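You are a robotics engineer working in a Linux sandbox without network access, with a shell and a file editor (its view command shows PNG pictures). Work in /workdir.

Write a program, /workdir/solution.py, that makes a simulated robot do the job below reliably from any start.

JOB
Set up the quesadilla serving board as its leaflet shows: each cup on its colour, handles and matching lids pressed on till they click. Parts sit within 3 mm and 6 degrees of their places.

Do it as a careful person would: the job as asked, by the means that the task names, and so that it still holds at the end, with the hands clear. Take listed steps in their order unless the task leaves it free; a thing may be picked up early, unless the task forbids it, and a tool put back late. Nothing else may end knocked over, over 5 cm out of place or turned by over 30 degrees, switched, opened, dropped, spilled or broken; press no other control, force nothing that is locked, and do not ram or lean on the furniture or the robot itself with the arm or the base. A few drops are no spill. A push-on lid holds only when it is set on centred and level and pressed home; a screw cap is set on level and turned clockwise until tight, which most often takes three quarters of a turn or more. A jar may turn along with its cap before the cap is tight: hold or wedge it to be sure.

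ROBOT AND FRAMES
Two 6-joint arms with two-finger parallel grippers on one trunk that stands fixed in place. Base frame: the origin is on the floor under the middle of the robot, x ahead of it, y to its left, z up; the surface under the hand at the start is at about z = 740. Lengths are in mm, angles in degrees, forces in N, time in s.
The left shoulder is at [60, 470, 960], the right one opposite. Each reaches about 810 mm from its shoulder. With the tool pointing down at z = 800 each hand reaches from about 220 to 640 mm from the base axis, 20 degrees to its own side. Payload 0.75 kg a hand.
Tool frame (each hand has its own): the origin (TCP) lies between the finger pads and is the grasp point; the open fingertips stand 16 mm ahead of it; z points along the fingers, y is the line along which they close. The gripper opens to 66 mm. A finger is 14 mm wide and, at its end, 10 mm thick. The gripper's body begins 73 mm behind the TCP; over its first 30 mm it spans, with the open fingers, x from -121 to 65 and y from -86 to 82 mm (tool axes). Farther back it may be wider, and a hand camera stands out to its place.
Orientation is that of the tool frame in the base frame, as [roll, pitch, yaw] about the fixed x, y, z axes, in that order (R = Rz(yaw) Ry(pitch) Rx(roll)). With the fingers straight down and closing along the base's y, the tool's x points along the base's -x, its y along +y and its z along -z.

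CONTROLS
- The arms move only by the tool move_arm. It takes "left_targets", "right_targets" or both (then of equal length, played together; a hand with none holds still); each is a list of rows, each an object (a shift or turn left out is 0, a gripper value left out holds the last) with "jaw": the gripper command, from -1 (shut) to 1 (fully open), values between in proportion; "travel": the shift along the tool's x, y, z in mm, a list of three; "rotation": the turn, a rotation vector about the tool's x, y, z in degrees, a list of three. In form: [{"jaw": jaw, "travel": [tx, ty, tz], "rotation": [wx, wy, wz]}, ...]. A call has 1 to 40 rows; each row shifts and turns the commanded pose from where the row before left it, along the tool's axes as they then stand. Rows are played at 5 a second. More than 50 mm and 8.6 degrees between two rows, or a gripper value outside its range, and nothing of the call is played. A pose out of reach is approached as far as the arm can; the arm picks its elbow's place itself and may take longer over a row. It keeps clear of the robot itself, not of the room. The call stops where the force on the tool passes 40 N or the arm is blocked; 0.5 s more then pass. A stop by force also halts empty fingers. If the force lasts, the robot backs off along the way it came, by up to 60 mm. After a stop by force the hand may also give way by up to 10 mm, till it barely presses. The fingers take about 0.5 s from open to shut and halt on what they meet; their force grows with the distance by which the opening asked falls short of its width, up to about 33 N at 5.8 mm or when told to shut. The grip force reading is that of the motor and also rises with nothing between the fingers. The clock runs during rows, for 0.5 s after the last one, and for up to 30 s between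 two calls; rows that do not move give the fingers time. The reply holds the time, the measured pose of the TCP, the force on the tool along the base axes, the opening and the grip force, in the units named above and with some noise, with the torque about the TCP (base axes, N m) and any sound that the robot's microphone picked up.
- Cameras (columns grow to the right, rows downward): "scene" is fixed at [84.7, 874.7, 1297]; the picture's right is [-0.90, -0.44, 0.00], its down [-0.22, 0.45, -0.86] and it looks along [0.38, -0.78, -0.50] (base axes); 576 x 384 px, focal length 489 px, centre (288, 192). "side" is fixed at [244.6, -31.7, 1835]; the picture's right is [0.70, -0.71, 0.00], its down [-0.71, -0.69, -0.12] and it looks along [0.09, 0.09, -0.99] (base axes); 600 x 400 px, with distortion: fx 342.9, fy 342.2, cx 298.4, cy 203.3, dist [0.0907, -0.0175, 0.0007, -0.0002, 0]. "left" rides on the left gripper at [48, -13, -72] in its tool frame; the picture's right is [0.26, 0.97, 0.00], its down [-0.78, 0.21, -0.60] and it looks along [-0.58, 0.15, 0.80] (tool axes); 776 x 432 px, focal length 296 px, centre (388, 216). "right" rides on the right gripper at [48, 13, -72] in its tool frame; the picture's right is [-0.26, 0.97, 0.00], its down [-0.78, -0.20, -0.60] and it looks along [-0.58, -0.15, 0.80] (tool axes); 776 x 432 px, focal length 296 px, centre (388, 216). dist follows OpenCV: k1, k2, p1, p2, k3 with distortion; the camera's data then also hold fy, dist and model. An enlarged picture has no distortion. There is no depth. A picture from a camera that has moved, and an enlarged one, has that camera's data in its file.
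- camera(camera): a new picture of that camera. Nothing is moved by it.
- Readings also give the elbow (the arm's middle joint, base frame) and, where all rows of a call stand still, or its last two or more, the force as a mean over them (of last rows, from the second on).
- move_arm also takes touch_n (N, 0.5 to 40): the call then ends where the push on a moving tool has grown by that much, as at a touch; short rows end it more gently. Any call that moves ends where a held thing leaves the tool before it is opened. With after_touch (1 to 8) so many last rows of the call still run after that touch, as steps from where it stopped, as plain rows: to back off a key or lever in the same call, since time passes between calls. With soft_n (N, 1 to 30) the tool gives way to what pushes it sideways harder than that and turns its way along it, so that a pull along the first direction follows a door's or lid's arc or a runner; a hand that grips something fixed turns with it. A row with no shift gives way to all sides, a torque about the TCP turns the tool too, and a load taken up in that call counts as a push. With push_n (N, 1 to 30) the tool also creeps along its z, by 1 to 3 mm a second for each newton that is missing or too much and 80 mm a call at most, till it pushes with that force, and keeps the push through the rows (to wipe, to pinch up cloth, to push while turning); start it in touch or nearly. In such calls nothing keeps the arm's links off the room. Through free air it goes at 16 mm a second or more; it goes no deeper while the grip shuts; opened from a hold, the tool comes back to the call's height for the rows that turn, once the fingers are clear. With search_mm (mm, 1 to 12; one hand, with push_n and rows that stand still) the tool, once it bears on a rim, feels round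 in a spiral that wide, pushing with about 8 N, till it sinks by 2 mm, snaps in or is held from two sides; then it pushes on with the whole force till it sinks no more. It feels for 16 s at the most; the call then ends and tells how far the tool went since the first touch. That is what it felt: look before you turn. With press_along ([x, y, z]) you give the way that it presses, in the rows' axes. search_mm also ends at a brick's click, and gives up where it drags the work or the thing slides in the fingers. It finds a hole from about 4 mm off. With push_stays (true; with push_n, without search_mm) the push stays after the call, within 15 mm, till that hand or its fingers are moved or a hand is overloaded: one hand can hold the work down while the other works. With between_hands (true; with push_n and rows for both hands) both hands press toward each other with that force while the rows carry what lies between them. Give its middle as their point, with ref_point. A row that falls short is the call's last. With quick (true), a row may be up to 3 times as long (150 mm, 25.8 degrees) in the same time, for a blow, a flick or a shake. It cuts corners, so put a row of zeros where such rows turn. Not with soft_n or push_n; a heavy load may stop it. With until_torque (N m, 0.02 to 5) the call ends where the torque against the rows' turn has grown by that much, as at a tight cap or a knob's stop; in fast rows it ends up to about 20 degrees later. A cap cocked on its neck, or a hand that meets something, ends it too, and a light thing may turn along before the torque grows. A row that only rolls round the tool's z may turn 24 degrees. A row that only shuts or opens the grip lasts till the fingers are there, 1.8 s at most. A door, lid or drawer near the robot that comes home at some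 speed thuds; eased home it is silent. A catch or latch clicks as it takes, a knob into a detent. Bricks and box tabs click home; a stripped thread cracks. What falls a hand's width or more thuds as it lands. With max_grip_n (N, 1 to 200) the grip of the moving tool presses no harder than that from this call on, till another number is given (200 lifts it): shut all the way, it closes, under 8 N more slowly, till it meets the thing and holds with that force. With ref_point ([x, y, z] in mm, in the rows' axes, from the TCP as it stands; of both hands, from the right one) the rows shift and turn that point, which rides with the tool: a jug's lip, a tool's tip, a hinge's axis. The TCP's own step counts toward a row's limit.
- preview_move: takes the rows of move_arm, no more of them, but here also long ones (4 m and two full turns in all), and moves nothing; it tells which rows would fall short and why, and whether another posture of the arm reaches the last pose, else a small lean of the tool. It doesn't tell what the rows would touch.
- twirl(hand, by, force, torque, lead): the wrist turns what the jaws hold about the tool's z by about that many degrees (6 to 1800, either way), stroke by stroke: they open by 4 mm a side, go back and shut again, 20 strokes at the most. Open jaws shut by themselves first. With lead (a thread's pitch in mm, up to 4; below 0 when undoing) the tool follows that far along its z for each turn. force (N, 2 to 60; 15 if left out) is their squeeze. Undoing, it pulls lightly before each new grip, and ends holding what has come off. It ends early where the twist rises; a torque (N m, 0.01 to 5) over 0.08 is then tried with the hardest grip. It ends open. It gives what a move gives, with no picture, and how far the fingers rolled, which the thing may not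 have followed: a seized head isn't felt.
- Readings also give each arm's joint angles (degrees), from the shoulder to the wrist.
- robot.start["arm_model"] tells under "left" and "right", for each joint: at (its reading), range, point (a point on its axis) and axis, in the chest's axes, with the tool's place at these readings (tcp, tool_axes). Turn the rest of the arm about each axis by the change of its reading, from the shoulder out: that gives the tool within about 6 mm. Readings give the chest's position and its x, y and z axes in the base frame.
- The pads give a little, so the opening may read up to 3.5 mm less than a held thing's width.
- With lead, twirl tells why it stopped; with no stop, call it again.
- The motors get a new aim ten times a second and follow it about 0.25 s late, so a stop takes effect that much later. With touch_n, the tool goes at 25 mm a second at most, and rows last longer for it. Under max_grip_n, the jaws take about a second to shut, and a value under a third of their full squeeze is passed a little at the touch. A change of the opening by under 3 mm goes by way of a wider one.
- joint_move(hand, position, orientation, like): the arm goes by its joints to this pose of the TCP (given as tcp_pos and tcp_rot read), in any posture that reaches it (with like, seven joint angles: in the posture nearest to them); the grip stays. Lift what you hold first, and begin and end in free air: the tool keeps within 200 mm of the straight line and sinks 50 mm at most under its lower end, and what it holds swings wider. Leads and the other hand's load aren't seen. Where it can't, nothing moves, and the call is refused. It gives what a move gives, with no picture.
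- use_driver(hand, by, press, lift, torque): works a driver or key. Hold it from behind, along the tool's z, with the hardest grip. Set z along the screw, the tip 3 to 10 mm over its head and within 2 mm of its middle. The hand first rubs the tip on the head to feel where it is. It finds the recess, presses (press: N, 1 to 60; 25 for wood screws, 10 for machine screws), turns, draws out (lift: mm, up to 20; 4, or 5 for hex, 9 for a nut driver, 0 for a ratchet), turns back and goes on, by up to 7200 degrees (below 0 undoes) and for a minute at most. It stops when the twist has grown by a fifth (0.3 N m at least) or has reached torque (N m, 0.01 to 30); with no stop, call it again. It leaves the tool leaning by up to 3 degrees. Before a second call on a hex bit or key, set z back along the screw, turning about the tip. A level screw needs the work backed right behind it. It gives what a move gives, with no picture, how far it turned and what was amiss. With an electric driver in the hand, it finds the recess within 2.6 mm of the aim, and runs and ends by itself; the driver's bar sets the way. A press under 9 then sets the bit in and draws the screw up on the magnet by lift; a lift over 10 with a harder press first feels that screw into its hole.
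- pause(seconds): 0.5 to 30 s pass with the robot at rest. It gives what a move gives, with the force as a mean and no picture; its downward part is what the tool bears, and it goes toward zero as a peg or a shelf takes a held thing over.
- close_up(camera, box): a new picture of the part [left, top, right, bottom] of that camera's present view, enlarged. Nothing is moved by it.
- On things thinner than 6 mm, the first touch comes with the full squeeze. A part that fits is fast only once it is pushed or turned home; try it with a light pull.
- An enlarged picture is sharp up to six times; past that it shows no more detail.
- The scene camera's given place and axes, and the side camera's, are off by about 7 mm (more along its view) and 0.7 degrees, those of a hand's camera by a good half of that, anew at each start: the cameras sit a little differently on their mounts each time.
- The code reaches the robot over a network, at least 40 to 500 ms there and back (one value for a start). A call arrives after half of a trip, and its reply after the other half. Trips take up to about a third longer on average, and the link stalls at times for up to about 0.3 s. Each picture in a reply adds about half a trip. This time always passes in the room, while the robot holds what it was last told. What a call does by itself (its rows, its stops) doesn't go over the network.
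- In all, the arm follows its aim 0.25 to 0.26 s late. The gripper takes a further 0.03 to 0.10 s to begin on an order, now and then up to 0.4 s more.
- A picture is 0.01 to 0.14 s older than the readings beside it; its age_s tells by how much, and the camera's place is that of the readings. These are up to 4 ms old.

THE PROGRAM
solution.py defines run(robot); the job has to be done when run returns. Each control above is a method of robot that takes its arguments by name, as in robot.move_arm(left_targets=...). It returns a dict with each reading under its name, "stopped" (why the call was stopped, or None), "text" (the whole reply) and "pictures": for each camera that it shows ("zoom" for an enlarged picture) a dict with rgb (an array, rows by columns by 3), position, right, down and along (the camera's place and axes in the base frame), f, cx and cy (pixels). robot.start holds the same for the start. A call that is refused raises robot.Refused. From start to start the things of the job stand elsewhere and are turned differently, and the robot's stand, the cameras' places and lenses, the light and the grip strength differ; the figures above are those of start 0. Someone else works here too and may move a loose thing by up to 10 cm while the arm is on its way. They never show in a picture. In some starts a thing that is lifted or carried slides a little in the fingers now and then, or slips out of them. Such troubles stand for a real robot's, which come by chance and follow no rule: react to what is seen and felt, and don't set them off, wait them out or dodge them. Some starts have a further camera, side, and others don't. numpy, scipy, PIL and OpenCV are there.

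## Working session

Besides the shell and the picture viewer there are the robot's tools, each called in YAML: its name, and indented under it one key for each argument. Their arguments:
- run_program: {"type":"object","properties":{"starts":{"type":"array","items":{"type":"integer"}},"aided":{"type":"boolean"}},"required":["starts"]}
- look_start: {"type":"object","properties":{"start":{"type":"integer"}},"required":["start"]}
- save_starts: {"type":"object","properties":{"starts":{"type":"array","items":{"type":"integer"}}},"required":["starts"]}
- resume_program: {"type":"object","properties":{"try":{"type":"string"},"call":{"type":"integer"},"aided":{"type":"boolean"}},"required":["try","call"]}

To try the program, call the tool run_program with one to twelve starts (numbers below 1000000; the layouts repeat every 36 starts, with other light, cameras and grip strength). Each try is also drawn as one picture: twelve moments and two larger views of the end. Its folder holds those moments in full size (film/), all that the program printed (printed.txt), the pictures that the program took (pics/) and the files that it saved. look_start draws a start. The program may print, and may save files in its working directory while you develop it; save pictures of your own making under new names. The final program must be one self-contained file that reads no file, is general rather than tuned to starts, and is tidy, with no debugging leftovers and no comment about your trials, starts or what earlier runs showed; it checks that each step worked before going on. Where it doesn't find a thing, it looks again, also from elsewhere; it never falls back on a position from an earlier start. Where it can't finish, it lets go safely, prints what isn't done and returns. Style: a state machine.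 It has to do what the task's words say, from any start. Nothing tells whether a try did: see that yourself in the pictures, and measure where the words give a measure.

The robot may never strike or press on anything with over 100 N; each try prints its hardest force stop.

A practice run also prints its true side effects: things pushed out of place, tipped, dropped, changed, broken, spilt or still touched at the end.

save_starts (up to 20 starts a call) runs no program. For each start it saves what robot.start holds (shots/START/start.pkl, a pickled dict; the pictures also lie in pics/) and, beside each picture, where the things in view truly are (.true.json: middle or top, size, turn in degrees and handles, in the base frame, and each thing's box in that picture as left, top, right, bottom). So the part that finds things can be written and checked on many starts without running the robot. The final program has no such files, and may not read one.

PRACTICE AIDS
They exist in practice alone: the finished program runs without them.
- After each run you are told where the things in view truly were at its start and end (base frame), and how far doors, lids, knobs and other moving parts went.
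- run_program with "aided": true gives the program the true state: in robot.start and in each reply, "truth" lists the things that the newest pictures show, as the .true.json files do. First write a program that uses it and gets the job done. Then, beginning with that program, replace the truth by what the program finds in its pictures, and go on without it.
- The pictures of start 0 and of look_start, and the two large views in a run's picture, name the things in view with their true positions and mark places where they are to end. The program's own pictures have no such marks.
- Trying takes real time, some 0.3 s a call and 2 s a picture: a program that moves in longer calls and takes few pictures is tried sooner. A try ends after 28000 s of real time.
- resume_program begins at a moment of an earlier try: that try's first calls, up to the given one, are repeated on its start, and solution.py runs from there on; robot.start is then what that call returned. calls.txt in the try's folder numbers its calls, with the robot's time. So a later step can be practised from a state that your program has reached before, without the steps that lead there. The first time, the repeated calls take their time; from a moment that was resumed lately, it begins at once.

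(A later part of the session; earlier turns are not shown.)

```bash
cd /workdir; ls; ls dev runs; cat dev/p1_geom.py
```

```text
dev
pics
runs
shots
solution.py
start0
tools
dev:
__pycache__
base.py
dbg.py
p1_geom.py
v0.py

runs:
002_start4
003_start4
004_start4
005_start14
005_start4
005_start6
006_start6
007_start4
import cv2
import numpy as np
from scipy.optimize import least_squares
from scipy.spatial import ConvexHull
from scipy.spatial.transform import Rotation

# ---------------------------------------------------------------- geometry (mm, degrees)

RAD = np.pi / 180
UP = np.array([0.0, 0.0, 1.0])
DOWN = np.diag([-1.0, 1.0, -1.0])


def rot(vector):
    return Rotation.from_rotvec(np.asarray(vector, float) * RAD).as_matrix()


def rotvec(R):
    return Rotation.from_matrix(R[..., :3, :3]).as_rotvec() / RAD


def turn(axis, angle):
    """The 4x4 turn about coordinate axis 0, 1 or 2."""
    T, c, s = np.eye(4), np.cos(angle * RAD), np.sin(angle * RAD)
    i, j = (axis + 1) % 3, (axis + 2) % 3
    T[i, i], T[i, j], T[j, i], T[j, j] = c, -s, s, c
    return T


def pose(R=None, p=(0, 0, 0)):
    T = np.eye(4)
    if R is not None:
        T[:3, :3] = R
    T[:3, 3] = p
    return T


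def shift(x=0.0, y=0.0, z=0.0):
    return pose(None, (x, y, z))


def flat(x, y, z, yaw=0.0):
    return shift(x, y, z) @ turn(2, yaw)


def inv(T):
    return pose(T[:3, :3].T, -T[:3, :3].T @ T[:3, 3])


def apply(T, points):
    return np.asarray(points, float) @ T[:3, :3].T + T[:3, 3]


def nudge(T, d):
    """T shifted by d[:3] and turned by d[3:], both in its own axes."""
    return T @ pose(rot(d[3:]), d[:3])


def offset(A, B):
    """The nudge that takes A to B."""
    D = inv(A) @ B
    return np.r_[D[:3, 3], rotvec(D)]


def yaw_of(T):
    return np.arctan2(T[1, 0], T[0, 0]) / RAD


def lean_of(T):
    return np.arccos(np.clip(T[2, 2], -1, 1)) / RAD


def norm(v):
    return float(np.linalg.norm(v))


def unit(v):
    return v / (np.linalg.norm(v, axis=-1, keepdims=True) + 1e-12)


# ---------------------------------------------------------------- arm kinematics

HANDS = ("left", "right")
SIDE = {"left": 1, "right": -1}
SHOULDER = {hand: np.array([60.0, 470.0 * SIDE[hand], 960.0]) for hand in HANDS}
UPPER_ARM, FOREARM, HAND_LENGTH = 305.85, 300.0, 199.7
REACH = 597.0


def forward(hand, q):
    T = pose(None, SHOULDER[hand]) @ turn(2, q[0]) @ turn(1, q[1]) @ shift(UPPER_ARM)
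    T = T @ turn(1, q[2]) @ shift(FOREARM) @ turn(0, q[3]) @ turn(1, q[4]) @ turn(0, q[5])
    return T @ shift(HAND_LENGTH) @ turn(1, 90)


def wrist(hand, T):
    """The wrist's centre, seen from the shoulder."""
    return T[..., :3, 3] - HAND_LENGTH * T[..., :3, 2] - SHOULDER[hand]


def inverse(hand, T):
    w = wrist(hand, T)
    cos = np.clip((w @ w - UPPER_ARM ** 2 - FOREARM ** 2) / (2 * UPPER_ARM * FOREARM), -1, 1)
    elbow = np.arccos(cos)
    pitch = -np.arctan2(w[2], norm(w[:2])) - np.arctan2(FOREARM * np.sin(elbow), UPPER_ARM + FOREARM * cos)
    q = np.array([np.arctan2(w[1], w[0]), pitch, elbow]) / RAD
    M = (turn(2, q[0]) @ turn(1, q[1] + q[2])).T @ pose(T[:3, :3]) @ turn(1, -90)
    rest = [np.arctan2(M[1, 0], -M[2, 0]), np.arccos(np.clip(M[0, 0], -1, 1)), np.arctan2(M[0, 1], M[0, 2])]
    return np.r_[q, np.array(rest) / RAD]


def nominal_mount(hand):
    """The hand camera's frame (right, down, along) in the tool frame, before calibration."""
    s = SIDE[hand]
    U, _, V = np.linalg.svd([[0.256 * s, -0.7757, -0.5768], [0.9667, 0.2054 * s, 0.1528 * s], [0, -0.5966, 0.8024]])
    return pose(U @ V, (48.2, -12.8 * s, -72.6))


# ---------------------------------------------------------------- shapes

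class Solid:
    """A convex piece: its planes, samples along its edges, and points on its skin."""

    def __init__(self, points, step=2.0, drawn=True):
        points = np.asarray(points, float)
        hull = ConvexHull(points)
        self.corners = points[hull.vertices]
        self.planes = np.unique(hull.equations.round(4), axis=0)
        self.centre = (self.corners.min(0) + self.corners.max(0)) / 2
        self.radius = np.linalg.norm(self.corners - self.centre, axis=1).max()
        rows = []
        for i, facet in enumerate(hull.simplices if drawn else []):
            for k, j in enumerate(hull.neighbors[i]):
                n1, n2 = hull.equations[i, :3], hull.equations[j, :3]
                if j > i and n1 @ n2 < 0.9995:
                    a, b = points[np.delete(facet, k)]
                    count = max(1, round(norm(b - a) / step))
                    rows += [np.r_[a + (b - a) * (m + 0.5) / count, unit(b - a), n1, n2, norm(b - a) / count / step]
                             for m in range(count)]
        self.edges = np.array(rows).reshape(-1, 13)

    def depth(self, points):
        """How far each point lies outside (negative: inside), by the nearest plane."""
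        return (points @ self.planes[:, :3].T + self.planes[:, 3]).max(1)

    def hides(self, eye, points, margin):
        """Which points are hidden from the eye by this piece, grown by the margin."""
        rays = points - eye
        along = np.clip(rays @ (self.centre - eye) / (rays * rays).sum(1), 0, 1)
        near = np.linalg.norm(eye + along[:, None] * rays - self.centre, axis=1) < self.radius + margin + 1
        if near.any():
            start = self.planes[:, :3] @ eye + self.planes[:, 3] - margin
            slope = rays[near] @ self.planes[:, :3].T
            t = -start / np.where(np.abs(slope) < 1e-9, 1e-9, slope)
            enter = np.where(slope < 0, t, 0).max(1)
            near[near] = enter < np.where(slope >= 0, t, 1).min(1).clip(None, 1)
        return near


def box(x0, x1, y0, y1, z0, z1):
    return np.array([(x, y, z) for x in (x0, x1) for y in (y0, y1) for z in (z0, z1)], float)


def lathe(profile, sides=32, x=0.0, y=0.0):
    a = np.arange(sides) * 2 * np.pi / sides
    grow = 2 / (1 + np.cos(np.pi / sides))
    return np.vstack([np.c_[x + r * grow * np.cos(a), y + r * grow * np.sin(a), z + 0 * a] for r, z in profile])


def slab(outline, thickness):
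    """An outline in the x-z plane, thickened along y."""
    return np.array([(x, y, z) for x, z in outline for y in (-thickness / 2, thickness / 2)], float)


def loop(points, step, contrast=(0, 0, 0), weight=1.0, trim=0.0):
    """Marks along a closed outline on a level face: place, tangent, inward way, contrast, weight."""
    points, rows = np.asarray(points, float), []
    for a, b in zip(points, np.roll(points, -1, 0)):
        length, t = norm(b - a), unit(b - a)
        count = max(1, round((length - 2 * trim) / step))
        rows += [np.r_[a + t * (trim + (length - 2 * trim) * (m + 0.5) / count), t, np.cross(UP, t), contrast, weight]
                 for m in range(count)]
    return np.array(rows)


def circle(x, y, z, r, step, contrast=(0, 0, 0), weight=1.0):
    sides = max(8, round(2 * np.pi * r / step))
    a = np.arange(sides) * 2 * np.pi / sides
    r = r / np.cos(np.pi / sides)
    return loop(np.c_[x + r * np.cos(a), y + r * np.sin(a), z + 0 * a], 1e3, contrast, weight)


class Shape:
    """Convex pieces with drawn marks on them. The contrast of an edge is the way in which the
    colour features change when going inward across it; all zero if that isn't known."""

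    def __init__(self, solids, marks=(), contrast=(0, 0, 0), crease=0.5):
        self.solids, self.contrast, self.crease = solids, np.array(contrast, float), crease
        self.marks = np.vstack(marks) if len(marks) else np.zeros((0, 13))
        self.corners = np.vstack([s.corners for s in solids])

    def hides(self, eye, points, margin):
        hidden = np.zeros(len(points), bool)
        for solid in self.solids:
            hidden |= solid.hides(eye, points, margin)
        return hidden

    def seen_marks(self, eye):
        marks = self.marks[self.marks[:, 2] < eye[2]]
        return marks[~self.hides(eye, marks[:, :3], -0.3)]

    def outline(self, eye):
        """All edge samples that can be seen from the eye, in the form of marks."""
        found = [self.seen_marks(eye)]
        for solid in self.solids:
            E = solid.edges
            front1, front2 = (((eye - E[:, :3]) * E[:, k:k + 3]).sum(1) > 0 for k in (6, 9))
            rim = front1 != front2
            keep = rim | (front1 & front2 & ((E[:, 6:9] * E[:, 9:12]).sum(1) < 0.6) & (self.crease > 0))
            E, rim = E[keep], rim[keep]
            seen, backed = np.ones(len(E), bool), np.zeros(len(E), bool)
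            beyond = E[:, :3] + 100 * unit(E[:, :3] - eye)
            for other in self.solids:
                if other is not solid and len(E):
                    seen &= ~other.hides(eye, E[:, :3], 0.2)
                    backed |= other.hides(eye, beyond, 0.0)
            free = rim & ~backed
            marks = np.c_[E[:, :6], -(E[:, 6:9] + E[:, 9:12]), free[:, None] * self.contrast,
                          E[:, 12] * np.where(free, 1.0, self.crease)]
            found.append(marks[seen & (marks[:, 12] > 0)])
        return np.vstack(found)


# ---------------------------------------------------------------- pictures and model fitting

def camera_frame(picture):
    U, _, V = np.linalg.svd(np.array([picture["right"], picture["down"], picture["along"]]).T)
    return pose(U @ V, picture["position"])


class View:
    """A picture with its camera frame and its colour features (brightness, redness, yellowness)."""

    def __init__(self, picture, frame, blockers=()):
        self.frame, self.blockers = frame, list(blockers)
        self.f, self.centre = picture["f"], np.array([picture["cx"], picture["cy"]]) - 0.5
        rgb = picture["rgb"].astype(np.float32)
        self.size = np.array(rgb.shape[1::-1])
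        self.rgb = rgb / max(np.percentile(rgb[::4, ::4].mean(2), 88), 8.0)
        log = np.log(self.rgb + 0.06)
        light = 2 * np.sqrt(self.rgb @ np.float32([0.3, 0.59, 0.11]) + 0.01)
        self.features = np.dstack([light, 0.7 * (log[..., 0] - log[..., 1]), 0.7 * (log[..., 1] - log[..., 2])])
        self.blurred = {}

    @property
    def eye(self):
        return self.frame[:3, 3]

    def smooth(self, sigma):
        sigma = round(sigma, 1)
        if sigma not in self.blurred:
            self.blurred[sigma] = cv2.GaussianBlur(self.features, (0, 0), sigma)
        return self.blurred[sigma]

    def project(self, points):
        X = apply(inv(self.frame), points)
        return self.centre + self.f * X[..., :2] / np.maximum(X[..., 2:], 1.0)

    def cast(self, pixels, z):
        """Where the rays through the pixels meet the level plane at height z."""
        pixels = np.asarray(pixels, float)
        rays = np.c_[(pixels - self.centre) / self.f, np.ones(len(pixels))] @ self.frame[:3, :3].T
        return self.eye + rays * ((z - self.eye[2]) / np.minimum(rays[:, 2], -1e-3))[:, None]

    def sees(self, points, blockers=(), margin=1.5):
        uv = self.project(points)
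        seen = ((uv > 3) & (uv < self.size - 4)).all(1) & ((points - self.eye) @ self.frame[:3, 2] > 15)
        for shape, T in self.blockers + list(blockers):
            if seen.any():
                back = inv(T)
                seen[seen] = ~shape.hides(apply(back, self.eye), apply(back, points[seen]), margin)
        return seen

    def sample(self, pixels, sigma=0.6):
        return cv2.remap(self.smooth(sigma), np.atleast_3d(pixels).astype(np.float32), None, cv2.INTER_LINEAR,
                         borderMode=cv2.BORDER_REPLICATE)


class Edges:
    """The edges that a shape at a pose should show in a view, and how they move when it is nudged."""

    def __init__(self, view, shape, T, blockers):
        marks = shape.outline(apply(inv(T), view.eye))
        self.total = marks[:, 12].sum()
        marks = marks[view.sees(apply(T, marks[:, :3]), blockers)]
        self.view, self.marks, self.contrast = view, marks, marks[:, 9:12]
        M = inv(view.frame) @ T
        X, R = apply(M, marks[:, :3]), M[:3, :3]
        self.uv = view.centre + view.f * X[:, :2] / X[:, 2:]
        tangent = marks[:, 3:6] @ R.T
        tangent = tangent[:, :2] - X[:, :2] / X[:, 2:] * tangent[:, 2:]
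        self.weight = marks[:, 12] * np.clip(1.5 * np.linalg.norm(tangent, axis=1), 0, 1)
        self.tangent = unit(tangent)
        normal = self.tangent[:, ::-1] * (1, -1)
        slope = np.c_[normal, -(normal * X[:, :2]).sum(1) / X[:, 2]] * (view.f / X[:, 2:]) @ R
        inward = np.where((slope * marks[:, 6:9]).sum(1) < 0, -1.0, 1.0)[:, None]
        self.normal, slope = normal * inward, slope * inward
        self.jacobian = np.c_[slope, np.cross(marks[:, :3], slope) * RAD]

    def responses(self, half, step):
        """Edge strength along each sample's normal, at 2 * half + 1 places."""
        k = np.arange(-half - 1, half + 2) * step
        line = self.uv[:, None] + k[None, :, None] * self.normal[:, None]
        along = 1.3 * step * self.tangent[:, None]
        values = sum(self.view.sample(line + s * along, 0.6 * step) for s in (-1, 0, 1)) / 3
        change = (values[:, 2:] - values[:, :-2]) / 2
        strength = np.linalg.norm(change, axis=2)
        signed = (change * self.contrast[:, None]).sum(2)
        known = self.contrast.any(1)[:, None]
        inside = ((line > 0) & (line < self.view.size - 1)).all(2)[:, 1:-1]
        return np.where(known, np.sqrt(np.clip(signed, 0, None) * strength), strength) * inside


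class Fit:
    """A fitted pose with its support (share of the seen edges found) and its information matrix."""

    def __init__(self, T, support=0.0, seen=0.0, share=0.0, information=None):
        self.T, self.support, self.seen, self.share = T, support, seen, share
        self.information = np.zeros((6, 6)) if information is None else information


def search(edges, spread, start, rng):
    """The best nudge (in standard deviations) over whole response profiles, by cross-entropy search."""
    moves = np.hstack([e.jacobian.T for e in edges]).T @ spread
    step = float(np.clip(np.percentile(np.linalg.norm(moves, axis=1), 80) / 8, 1.0, 6.0))
    half = 30
    table = np.vstack([e.responses(half, step) for e in edges])
    table = table / (table + 0.04)
    table = (table - table.mean(1, keepdims=True)) * np.concatenate([e.weight for e in edges])[:, None]
    table[:, [0, -1]] = 0
    pick = rng.permutation(len(table))[:350]
    table, moves = table[pick].astype(np.float32), (moves[pick] / step).astype(np.float32)
    rows = np.arange(len(table)) * table.shape[1]
    scale = np.abs(table).max(1).sum() + 1e-6

    def score(z):
        index = np.clip(z.astype(np.float32) @ moves.T + (half + 0.5), 0, 2 * half).astype(np.int32)
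        return table.ravel()[index + rows].sum(1) / scale - 0.006 * ((z + start) ** 2).sum(1)

    n = spread.shape[1]
    z = np.vstack([np.zeros(n), rng.normal(size=(4000, n)) * rng.choice([0.4, 0.9, 1.4], (4000, 1)) - start])
    for width in (0.35, 0.2, 0.12, 0.07, 0.04):
        elite = z[np.argsort(-score(z))[:24]]
        z = np.vstack([elite, np.repeat(elite, 30, 0) + rng.normal(size=(720, n)) * width])
    return z[np.argmax(score(z))], step


def track(views, shape, T, sigma, blockers=(), coarse=True):
    """Fits a shape to one or more views. sigma holds the prior's standard deviations of a nudge
    of T, or is a matrix whose columns are such nudges."""
    sigma = np.asarray(sigma, float)
    spread = np.diag(sigma)[:, sigma > 0] if sigma.ndim == 1 else sigma
    z, rng, step = np.zeros(spread.shape[1]), np.random.default_rng(0), 1.0

    def edges_now():
        found = [Edges(view, shape, nudge(T, spread @ z), blockers) for view in views]
        return [e for e in found if len(e.uv)]

    for narrow in (1.0, 0.35) if coarse else ():
        edges = edges_now()
        if sum(len(e.uv) for e in edges) < 8:
            return Fit(T)
        dz, step = search(edges, spread * narrow, z * (narrow == 1), rng)
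        z = z + dz * narrow
    for half, step in ((4, min(max(step, 1.5), 3.0)), (4, 1.0), (3, 1.0)):
        edges = edges_now()
        if sum(len(e.uv) for e in edges) < 8:
            return Fit(T)
        table = np.vstack([e.responses(half, step) for e in edges])
        rows = np.arange(len(table))
        peak = (table * np.exp(-0.5 * (np.arange(-half, half + 1) / half) ** 2))[:, 1:-1].argmax(1) + 1
        a, b, c = table[rows, peak - 1], table[rows, peak], table[rows, peak + 1]
        found = (peak - half + np.clip((a - c) / (2 * (a - 2 * b + c) - 1e-9), -1, 1)) * step
        weight = np.concatenate([e.weight for e in edges])
        quality = b ** 2 / (b ** 2 + 0.02 ** 2) * (b > 0.9 * np.maximum(a, c))
        J = np.vstack([e.jacobian for e in edges])
        A, dz = J @ spread, 0 * z
        for _ in range(6):
            agree = quality / (1 + ((found - A @ dz) / (0.45 * half * step)) ** 2) ** 2
            w = weight * agree * min(1.0, 60 / weight.sum())
            dz = np.linalg.solve(A.T @ (A * w[:, None]) + np.eye(len(z)), A.T @ (w * found) - z)
        z = z + dz
    seen = sum(e.marks[:, 12].sum() for e in edges)
    return Fit(nudge(T, spread @ z), float(weight @ agree / weight.sum()), float(weight.sum()),
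               float(seen / sum(e.total for e in edges)), J.T @ (J * w[:, None]))
```

```bash
cd /workdir; cat dev/base.py; cat dev/dbg.py; cat dev/v0.py
```

```text
import numpy as np, cv2, pickle
from scipy.spatial.transform import Rotation as Rot
def rot(v): return Rot.from_rotvec(np.radians(v)).as_matrix()
def rotvec(R): return np.degrees(Rot.from_matrix(R).as_rotvec())
def Rx(a): return rot([a,0,0])
def Ry(a): return rot([0,a,0])
def Rz(a): return rot([0,0,a])
def pose(R=np.eye(3),p=(0,0,0)):
    T=np.eye(4);T[:3,:3]=R;T[:3,3]=p;return T
def inv(T): return pose(T[:3,:3].T,-T[:3,:3].T@T[:3,3])
DOWN=np.diag([-1.,1,-1])
SH={'left':np.array([60,470,960.]),'right':np.array([60,-470,960.])}
L1,L2,L3=305.85,300.,199.7
def fk(hand,q):
    "q: waist, upper arm pitch (down +), elbow, forearm roll, wrist pitch, wrist roll"
    R=Rz(q[0])@Ry(q[1]); p=SH[hand]+R[:,0]*L1
    R=R@Ry(q[2]); p=p+R[:,0]*L2
    R=R@Rx(q[3])@Ry(q[4])@Rx(q[5]); p=p+R[:,0]*L3
    return pose(R@Ry(90),p)
def ik(hand,T):
    w=T[:3,3]-T[:3,2]*L3-SH[hand]; d=np.linalg.norm(w); r=np.hypot(w[0],w[1])
    c=np.clip((d*d-L1*L1-L2*L2)/(2*L1*L2),-1,1); e=np.arccos(c)
    s=-np.arctan2(w[2],r)-np.arctan2(L2*np.sin(e),L1+L2*c)
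    q=np.degrees([np.arctan2(w[1],w[0]),s,e])
    M=(Rz(q[0])@Ry(q[1]+q[2])).T@T[:3,:3]@Ry(-90)
    b=np.degrees(np.arccos(np.clip(M[0,0],-1,1)))
    a=np.degrees(np.arctan2(M[1,0],-M[2,0])); c=np.degrees(np.arctan2(M[0,1],M[0,2]))
    return np.r_[q,a,b,c],d
def read_pose(r,hand): return pose(Rot.from_euler('xyz',r[hand+'_tcp_rot'],degrees=True).as_matrix(),r[hand+'_tcp_pos'])
def cam_pose(p):
    R=np.array([p['right'],p['down'],p['along']]).T; U,_,V=np.linalg.svd(R); return pose(U@V,p['position'])
class Arm:
    def __init__(s,robot,hand):
        s.robot,s.hand=robot,hand; s.r=robot.start; s.cmd=read_pose(s.r,hand); s.log=[]
    def rows(s,T,mm=40,deg=8):
        D=inv(s.cmd)@T; w=rotvec(D[:3,:3]); n=int(max(1,np.ceil(np.linalg.norm(D[:3,3])/mm),np.ceil(np.linalg.norm(w)/deg)))
        out=[{'travel':list(rot(w*i/n).T@D[:3,3]/n),'rotation':list(w/n)} for i in range(n)]
        s.cmd=T.copy(); return out
    def play(s,rows,**k):
        for i in range(0,len(rows),40):
            s.r=s.robot.move_arm(**{s.hand+'_targets':rows[i:i+40]},**k)
            if s.r['stopped']: print('STOP',s.r['stopped'])
        s.log.append((s.cmd.copy(),{k:v for k,v in s.r.items() if k.startswith(s.hand) or k in('time_s','stopped')}))
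        return s.r
    def go(s,T,rest=3,**k): return s.play(s.rows(T,**k)+[{'travel':[0,0,0]}]*rest)
import numpy as np, cv2
def draw(S,view,items,k=1,gamma=.8):
    im=(np.clip(view.rgb[...,::-1]*.8,0,1)**gamma*255).astype('u1'); im=cv2.resize(im,None,fx=k,fy=k).copy()
    cols=[(0,255,255),(255,0,255),(0,255,0),(255,255,0),(0,0,255)]
    for i,it in enumerate(items):
        e=S.Edges(view,it[0],it[1],it[2] if len(it)>2 else ())
        for x in e.uv: cv2.circle(im,tuple(((x+.5)*k*16-8).astype(int)),14,cols[i%5],-1,cv2.LINE_AA,4)
    return im
def grid(ims,cols,path='/tmp/m.png',s=1):
    h=max(i.shape[0] for i in ims); w=max(i.shape[1] for i in ims)
    ims=[cv2.copyMakeBorder(i,0,h-i.shape[0],0,w-i.shape[1],0) for i in ims]
    while len(ims)%cols: ims.append(ims[0]*0)
    m=np.vstack([np.hstack(ims[i:i+cols]) for i in range(0,len(ims),cols)])
    cv2.imwrite(path,m if s==1 else cv2.resize(m,None,fx=s,fy=s,interpolation=cv2.INTER_AREA))
from base import *
from scipy.optimize import least_squares
SL=[-112,-83,-54,-25,4]
def seg(a,b,step,trim=0.):
    a,b=np.array(a,float),np.array(b,float); L=np.linalg.norm(b-a); n=max(1,int((L-2*trim)/step)); t=(b-a)/L
    s=trim+(np.arange(n)+.5)/n*(L-2*trim); return a+s[:,None]*t, np.tile(t,(n,1))
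def ring(c,r,n):
    a=np.arange(n)*2*np.pi/n; z=0*a
    return np.array(c)+r*np.c_[np.cos(a),np.sin(a),z], np.c_[-np.sin(a),np.cos(a),z]
G0=dict(s0=-112,pitch=29,sw=7.2,sl=51.2,wu=54,wv=63,wr=24,dr=14,dz=-10,hu=105,hv=63,hr=4.8,bu=160,bv=100)
def board(g=G0):
    "counter-clockwise outlines; w = inside minus outside"
    P,T,W,K=[],[],[],[]
    def add(pt,w,k): P.append(pt[0]);T.append(pt[1]);W.append(np.tile(w,(len(pt[0]),1)));K.extend([k]*len(pt[0]))
    def lin(a,b,n,tr):
        a,b=np.array(a,float),np.array(b,float); L=np.linalg.norm(b-a); t=(b-a)/L
        return a+(tr+(np.arange(n)+.5)/n*(L-2*tr))[:,None]*t, np.tile(t,(n,1))
    for i in range(5):
        u=g['s0']+g['pitch']*i; a,b=g['sw']/2,g['sl']/2
        c=[(u-a,-b,0),(u+a,-b,0),(u+a,b,0),(u-a,b,0)]
        for j in range(4): add(lin(c[j],c[(j+1)%4],12 if j%2 else 3,1.5),[-1,0,0],0)
    for v,w in ((-1,[0,1,0]),(0,[1,0,0]),(1,[0,-1,0])):
        add(ring((g['wu'],v*g['wv'],g['dz']),g['dr'],24),w,1)
        add(ring((g['wu'],v*g['wv'],0),g['wr'],32),[-1,0,0],2)
        add(ring((g['hu'],v*g['hv'],0),g['hr'],12),[-1,0,0],3)
    a,b=g['bu'],g['bv']; c=[(-a,-b,0),(a,-b,0),(a,b,0),(-a,b,0)]
    for j in range(4): add(lin(c[j],c[(j+1)%4],20 if j%2 else 32,3),[-1,0,0],4)
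    return np.vstack(P),np.vstack(T),np.vstack(W).astype('f4'),np.array(K)
def feats(rgb):
    x=rgb.astype('f4'); s=np.percentile(x[::4,::4].mean(2),85); x=x/s
    y=x@np.float32([.3,.59,.11]); l=np.log(x+.06)
    return np.dstack([np.sqrt(y+.01)*2,(l[...,0]-l[...,1])*.7,(l[...,1]-l[...,2])*.7])
def fmask(rgb):
    x=cv2.GaussianBlur(rgb.astype('f4'),(0,0),1.5); s=np.percentile(x.mean(2),85)
    m=((x[...,0]<.42*s)&(x[...,0]<1.35*x[...,2]+.03*s)).astype('u1'); m=cv2.morphologyEx(m,cv2.MORPH_OPEN,np.ones((9,9)))
    n,l,st,_=cv2.connectedComponentsWithStats(m); out=np.zeros_like(m)
    for i in range(1,n):
        if st[i,4]>6000: out|=(l==i)
    return cv2.dilate(out,np.ones((11,11)))
def proj(p,M,P):
    X=P@M[:3,:3].T+M[:3,3]; z=np.maximum(X[:,2],1)
    return np.c_[p['cx']-.5+p['f']*X[:,0]/z,p['cy']-.5+p['f']*X[:,1]/z],X
def board_vis(M,P,T,K):
    c=inv(M)[:3,3]; ok=np.ones(len(P),bool); out=np.c_[T[:,1],-T[:,0],0*T[:,0]]
    facing=((c-P)*out).sum(1)>0
    ok&=~((K==4)&facing); ok&=~((K==2)&facing&False)
    d=K==1; top=P[d]+(c-P[d])*((0-P[d,2])/(c[2]-P[d,2]))[:,None]; cen=P[d]-out[d]*14
    ok[d]&=np.linalg.norm((top-cen)[:,:2],axis=1)<22
    return ok
def profiles(F,p,M,P,T,W,L,sig):
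    u,X=proj(p,M,P); u2,_=proj(p,M,P+T*.5); t=u2-u; t/=np.linalg.norm(t,axis=1)[:,None]+1e-9
    n=np.c_[t[:,1],-t[:,0]]   # inward for counter-clockwise seen from above
    k=np.arange(-L-1,L+2); Fb=cv2.GaussianBlur(F,(0,0),sig) if sig>.3 else F
    S=0
    for o in (-1,0,1):
        g=(u+o*t)[:,None]+k[None,:,None]*n[:,None]; S=S+cv2.remap(Fb,g.astype('f4'),None,cv2.INTER_LINEAR,borderMode=cv2.BORDER_REPLICATE)/3
    D=(S[:,2:]-S[:,:-2])/2; return u,n,X,(D*W[:,None]).sum(2)
def jac(p,X,n,c):
    z=X[:,2]; g=np.c_[n[:,0]*p['f']/z,n[:,1]*p['f']/z,-(n[:,0]*X[:,0]+n[:,1]*X[:,1])*p['f']/z**2]
    return np.c_[g,np.cross(X-c,g)*np.pi/180]
def upd(M,d,c): return pose(np.eye(3),c+d[:3])@pose(rot(d[3:]))@pose(np.eye(3),-c)@M
def fit_board(p,M,coarse=True,g=G0):
    F=feats(p['rgb']); mask=fmask(p['rgb']); P0,T0,W0,K0=board(g); h,w=mask.shape; rng=np.random.default_rng(0)
    def vis(M):
        u,X=proj(p,M,P0); ok=board_vis(M,P0,T0,K0)&(X[:,2]>20)&(u[:,0]>4)&(u[:,0]<w-5)&(u[:,1]>4)&(u[:,1]<h-5)
        ok[ok]&=mask[u[ok,1].astype(int),u[ok,0].astype(int)]==0; return ok
    if coarse:
        Fb=cv2.GaussianBlur(F,(0,0),2.); gx=cv2.Sobel(Fb,-1,1,0)/8; gy=cv2.Sobel(Fb,-1,0,1)/8; gx[mask>0]=0; gy[mask>0]=0
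        u,X=proj(p,M,P0); ok=board_vis(M,P0,T0,K0)&(X[:,2]>20)&(K0!=2); P,T,W=P0[ok],T0[ok],W0[ok]; u,X=proj(p,M,P); u2,_=proj(p,M,P+T*.5); t=u2-u; t/=np.linalg.norm(t,axis=1)[:,None]; n=np.c_[t[:,1],-t[:,0]]
        ch=np.abs(W).argmax(1); sg=W.sum(1); c=np.array([0,0,87.]); sd=np.array([4,4,4,3,3,3.]); mu=np.zeros(6); C=np.diag(sd**2)
        for it in range(8):
            d=rng.multivariate_normal(mu,C,6000 if it==0 else 1000); Y=np.einsum('mij,nj->mni',rot(d[:,3:]),X-c)+c+d[:,None,:3]
            U=np.clip(p['cx']+p['f']*Y[...,0]/Y[...,2],0,w-1).astype(int); V=np.clip(p['cy']+p['f']*Y[...,1]/Y[...,2],0,h-1).astype(int)
            s=(np.clip((gx[V,U,ch]*n[:,0]+gy[V,U,ch]*n[:,1])*sg,-.03,.06)*((U>0)&(U<w-1)&(V>0)&(V<h-1))).sum(1)
            e=d[np.argsort(-s)[:25]]; mu=e[:5].mean(0); C=np.cov(e.T)*.8+np.diag((sd*.08)**2)
        M=upd(M,e[0],c)
    for L,sig in ((7,1.2),(5,1),(3,.8),(3,.5),(2,.5)):
        ok=vis(M); P,T,W,K=P0[ok],T0[ok],W0[ok],K0[ok]
        if len(P)<30: return M,None
        u,n,X,Rp=profiles(F,p,M,P,T,W,L,sig); i=Rp[:,1:-1].argmax(1)+1; r=np.arange(len(P)); a,b,cc=Rp[r,i-1],Rp[r,i],Rp[r,i+1]
        off=i-L+np.clip((a-cc)/(2*(a-2*b+cc)-1e-9),-.5,.5); w0=np.clip(b/.08,0,1)**2*(b>=a)*(b>=cc)*np.where(K==2,.1,np.where(K==4,.3,1))
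        c=X.mean(0); J=jac(p,X,n,c); d=np.zeros(6)
        for _ in range(8):
            res=off-J@d; ww=w0/(1+(res/(L*.25))**2)**2; H=J.T@(J*ww[:,None])+np.eye(6)*1e-3; d=np.linalg.solve(H,J.T@(ww*off))
        M=upd(M,d,c)
    res=off-J@d; J0=jac(p,X,n,np.array([0,0,87.]))
    return M,dict(n=ww.sum(),rms=np.sqrt((ww*res**2).sum()/ww.sum()),frac=ww.sum()/np.where(K==2,.1,np.where(K==4,.3,1)).sum(),idx=np.where(ok)[0],uv=u+n*off[:,None],nn=n,w=ww,H=J0.T@(J0*ww[:,None]))
def draw(p,M,P,k=1):
    im=cv2.resize(p['rgb'][...,::-1],None,fx=k,fy=k).copy(); u,X=proj(p,M,P)
    for x in u[X[:,2]>10]: cv2.circle(im,tuple(((x+.5)*k*16-8).astype(int)),12,(0,255,255),-1,cv2.LINE_AA,4)
    return im
def mount(h):
    s=1 if h=='left' else -1
    R=np.array([[.256*s,-.7757,-.5768],[.9667,.2054*s,.1528*s],[0,-.5966,.8024]]);U,_,V=np.linalg.svd(R)
    return pose(U@V,[48.2,-12.8*s,-72.6])
def chain(h,q):
    R=Rz(q[0]); ax=[R[:,2],R[:,1]]; p=SH[h]; pt=[p,p]; R=R@Ry(q[1]); p=p+R[:,0]*L1; ax.append(R[:,1]); pt.append(p)
    R=R@Ry(q[2]); p=p+R[:,0]*L2; ax.append(R[:,0]); pt.append(p); R=R@Rx(q[3]); ax.append(R[:,1]); pt.append(p); R=R@Ry(q[4]); ax.append(R[:,0]); pt.append(p)
    return np.array(ax),np.array(pt)
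def grav(h,q):
    ax,pt=chain(h,q); T=fk(h,q)
    ms=[(0.8,(pt[1]+pt[2])/2,1),(0.7,(pt[2]+pt[3])/2,2),(0.7,(T@[-10,0,-120,1])[:3],5)]
    return np.array([sum(m*np.cross(c-pt[j],[0,0,-9.81e-3])@ax[j] for m,c,k in ms if k>=j) for j in range(6)])
def jacq(h,q):
    ax,pt=chain(h,q); p=fk(h,q)[:3,3]
    return np.vstack([np.cross(ax,p-pt).T*np.pi/180,ax.T])
```

View /workdir/start0/pics/000_scene.png

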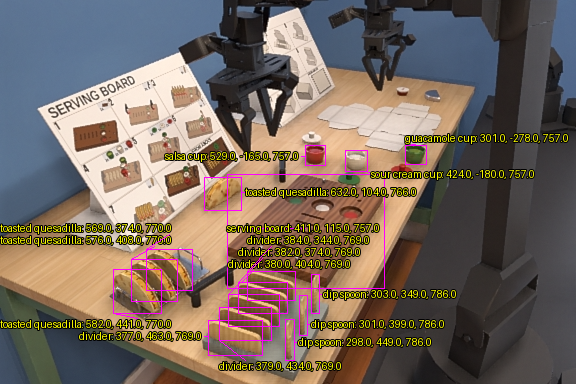

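```bash
cd /workdir; python -c "
import pickle,cv2,numpy as np
z=pickle.load(open('runs/004_start4/zooms.pkl','rb'))
print(type(z), len(z))
for k in (z if isinstance(z,dict) else range(len(z))):
    v=z[k]; print(k, type(v), [type(x) for x in v] if isinstance(v,(list,tuple)) else list(v.keys()))
" | head -40; ls runs/004_start4 runs/004_start4/pics | head -60; cat shots/4/pics/000_scene.true.json | head -c 2500
```

```text
<class 'list'> 17
0 <class 'dict'> ['position', 'right', 'down', 'along', 'f', 'cx', 'cy', 'age_s', 'rgb']
1 <class 'dict'> ['position', 'right', 'down', 'along', 'f', 'cx', 'cy', 'age_s', 'rgb']
2 <class 'dict'> ['position', 'right', 'down', 'along', 'f', 'cx', 'cy', 'age_s', 'rgb']
3 <class 'dict'> ['position', 'right', 'down', 'along', 'f', 'cx', 'cy', 'age_s', 'rgb']
4 <class 'dict'> ['position', 'right', 'down', 'along', 'f', 'cx', 'cy', 'age_s', 'rgb']
5 <class 'dict'> ['position', 'right', 'down', 'along', 'f', 'cx', 'cy', 'age_s', 'rgb']
6 <class 'dict'> ['position', 'right', 'down', 'along', 'f', 'cx', 'cy', 'age_s', 'rgb']
7 <class 'dict'> ['position', 'right', 'down', 'along', 'f', 'cx', 'cy', 'age_s', 'rgb']
8 <class 'dict'> ['position', 'right', 'down', 'along', 'f', 'cx', 'cy', 'age_s', 'rgb']
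9 <class 'dict'> ['position', 'right', 'down', 'along', 'f', 'cx', 'cy', 'age_s', 'rgb']
10 <class 'dict'> ['position', 'right', 'down', 'along', 'f', 'cx', 'cy', 'age_s', 'rgb']
11 <class 'dict'> ['position', 'right', 'down', 'along', 'f', 'cx', 'cy', 'age_s', 'rgb']
12 <class 'dict'> ['position', 'right', 'down', 'along', 'f', 'cx', 'cy', 'age_s', 'rgb']
13 <class 'dict'> ['position', 'right', 'down', 'along', 'f', 'cx', 'cy', 'age_s', 'rgb']
14 <class 'dict'> ['position', 'right', 'down', 'along', 'f', 'cx', 'cy', 'age_s', 'rgb']
15 <class 'dict'> ['position', 'right', 'down', 'along', 'f', 'cx', 'cy', 'age_s', 'rgb']
16 <class 'dict'> ['position', 'right', 'down', 'along', 'f', 'cx', 'cy', 'age_s', 'rgb']
runs/004_start4:
calls.txt
film
film.png
pics
printed.txt
solution.py
zooms.pkl

runs/004_start4/pics:
000_left.json
000_left.png
000_right.json
000_right.png
000_scene.json
000_scene.png
000_side.json
000_side.png
003_zoom.json
003_zoom.png
004_zoom.json
004_zoom.png
006_zoom.json
006_zoom.png
007_zoom.json
007_zoom.png
008_zoom.json
008_zoom.png
009_zoom.json
009_zoom.png
010_zoom.json
010_zoom.png
011_zoom.json
011_zoom.png
012_zoom.json
012_zoom.png
013_zoom.json
013_zoom.png
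014_zoom.json
014_zoom.png
015_zoom.json
015_zoom.png
016_zoom.json
016_zoom.png
018_zoom.json
018_zoom.png
019_zoom.json
019_zoom.png
020_zoom.json
020_zoom.png
021_zoom.json
021_zoom.png
{"time_s": 0.0, "things": [{"name": "serving board", "centre": [386.0, 115.0, 757.0], "size": [320.0, 200.0, 34.0], "yaw": -92.0, "tilt": 0, "foot_top_z": [740.0, 774.0], "box": [240, 171, 410, 286]}, {"name": "divider", "centre": [382.0, 452.0, 769.0], "size": [6.0, 84.0, 46.0], "yaw": -97.0, "tilt": 0, "foot_top_z": [746.0, 792.0], "box": [209, 300, 258, 342]}, {"name": "divider", "centre": [378.0, 423.0, 769.0], "size": [6.0, 84.0, 46.0], "yaw": -97.0, "tilt": 0, "foot_top_z": [746.0, 792.0], "box": [224, 288, 272, 329]}, {"name": "divider", "centre": [375.0, 393.0, 769.0], "size": [6.0, 84.0, 46.0], "yaw": -97.0, "tilt": 0, "foot_top_z": [746.0, 792.0], "box": [237, 278, 285, 315]}, {"name": "divider", "centre": [371.0, 363.0, 769.0], "size": [6.0, 84.0, 46.0], "yaw": -97.0, "tilt": 0, "foot_top_z": [746.0, 792.0], "box": [250, 268, 297, 305]}, {"name": "divider", "centre": [367.0, 333.0, 769.0], "size": [6.0, 84.0, 46.0], "yaw": -97.0, "tilt": 0, "foot_top_z": [746.0, 792.0], "box": [263, 258, 309, 293]}, {"name": "dip spoon", "centre": [302.0, 453.0, 786.0], "size": [23.0, 8.0, 84.0], "yaw": -97.0, "tilt": 0, "foot_top_z": [744.0, 828.0], "box": [279, 307, 291, 352]}, {"name": "dip spoon", "centre": [295.0, 403.0, 786.0], "size": [23.0, 8.0, 84.0], "yaw": -97.0, "tilt": 0, "foot_top_z": [744.0, 828.0], "box": [302, 286, 313, 330]}, {"name": "dip spoon", "centre": [289.0, 353.0, 786.0], "size": [23.0, 8.0, 84.0], "yaw": -97.0, "tilt": 0, "foot_top_z": [744.0, 828.0], "box": [323, 267, 333, 309]}, {"name": "toasted quesadilla", "centre": [523.0, 439.0, 770.0], "size": [15.0, 103.0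, 52.0], "yaw": -88.0, "tilt": 0, "foot_top_z": [744.0, 795.0], "box": [133, 267, 192, 310]}, {"name": "toasted quesadilla", "centre": [696.0, 416.0, 766.0], "size": [15.0, 103.0, 52.0], "yaw": 111.0, "tilt": 0, "foot_top_z": [740.0, 791.0], "box": [64, 233, 125, 265]}, {"name": "toasted quesadilla", "centre": [531.0, 234.0, 766.0], "size": [15.0, 103.0, 52.0], "yaw": 179.0, "tilt": 0, "foot_top_z": [740.0, 791.0], "box": [214, 207, 252, 248]}, {"name": "toasted quesadilla", "centre": [656.0, 228.0, 766.0], "size": [15.0, 103.0, 52.0], "yaw": -7.0, "tilt": 0, "foot_top_z": [740.0, 791.0], "box": [161, 191, 204, 228]}, {"name": "salsa cup", "centre": [569.0, 66.0, 757.0], "size": [52.0, 52.0, 34.0], "yaw": 132.0, "tilt": 0, "foot_top_z": [740.0, 774.0], "box": [251, 174, 275, 197]}, {"name": "sour cream cup", "centre": [418.0, -124.0, 757.0], "size": [52.0, 52.0, 34.0], "yaw": 
```

View /workdir/start0/pics/000_side.png

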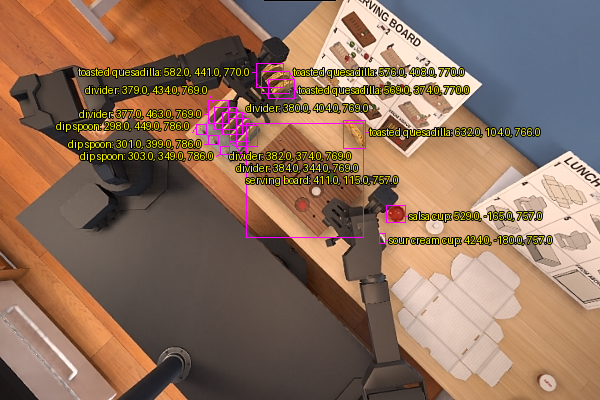

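```bash
cd /workdir; python tools/mont.py /tmp/m.png 3 runs/004_start4/pics/00[34678]_zoom.png runs/004_start4/pics/009_zoom.png runs/004_start4/pics/01[012]_zoom.png; python tools/mont.py /tmp/m2.png 3 runs/004_start4/pics/01[345689]_zoom.png runs/004_start4/pics/02*_zoom.png; cat tools/mont.py
```

```text
import cv2,numpy as np,sys
out=sys.argv[1]; cols=int(sys.argv[2]); fs=sys.argv[3:]
ims=[cv2.imread(f) for f in fs]
h=max(i.shape[0] for i in ims); w=max(i.shape[1] for i in ims)
ims2=[]
for i,f in zip(ims,fs):
    c=np.zeros((h,w,3),np.uint8); c[:i.shape[0],:i.shape[1]]=i
    cv2.putText(c,f.split('/')[-1][:28],(3,12),0,0.42,(0,255,255),1); ims2.append(c)
while len(ims2)%cols: ims2.append(np.zeros((h,w,3),np.uint8))
cv2.imwrite(out,np.vstack([np.hstack(ims2[i:i+cols]) for i in range(0,len(ims2),cols)]))
```

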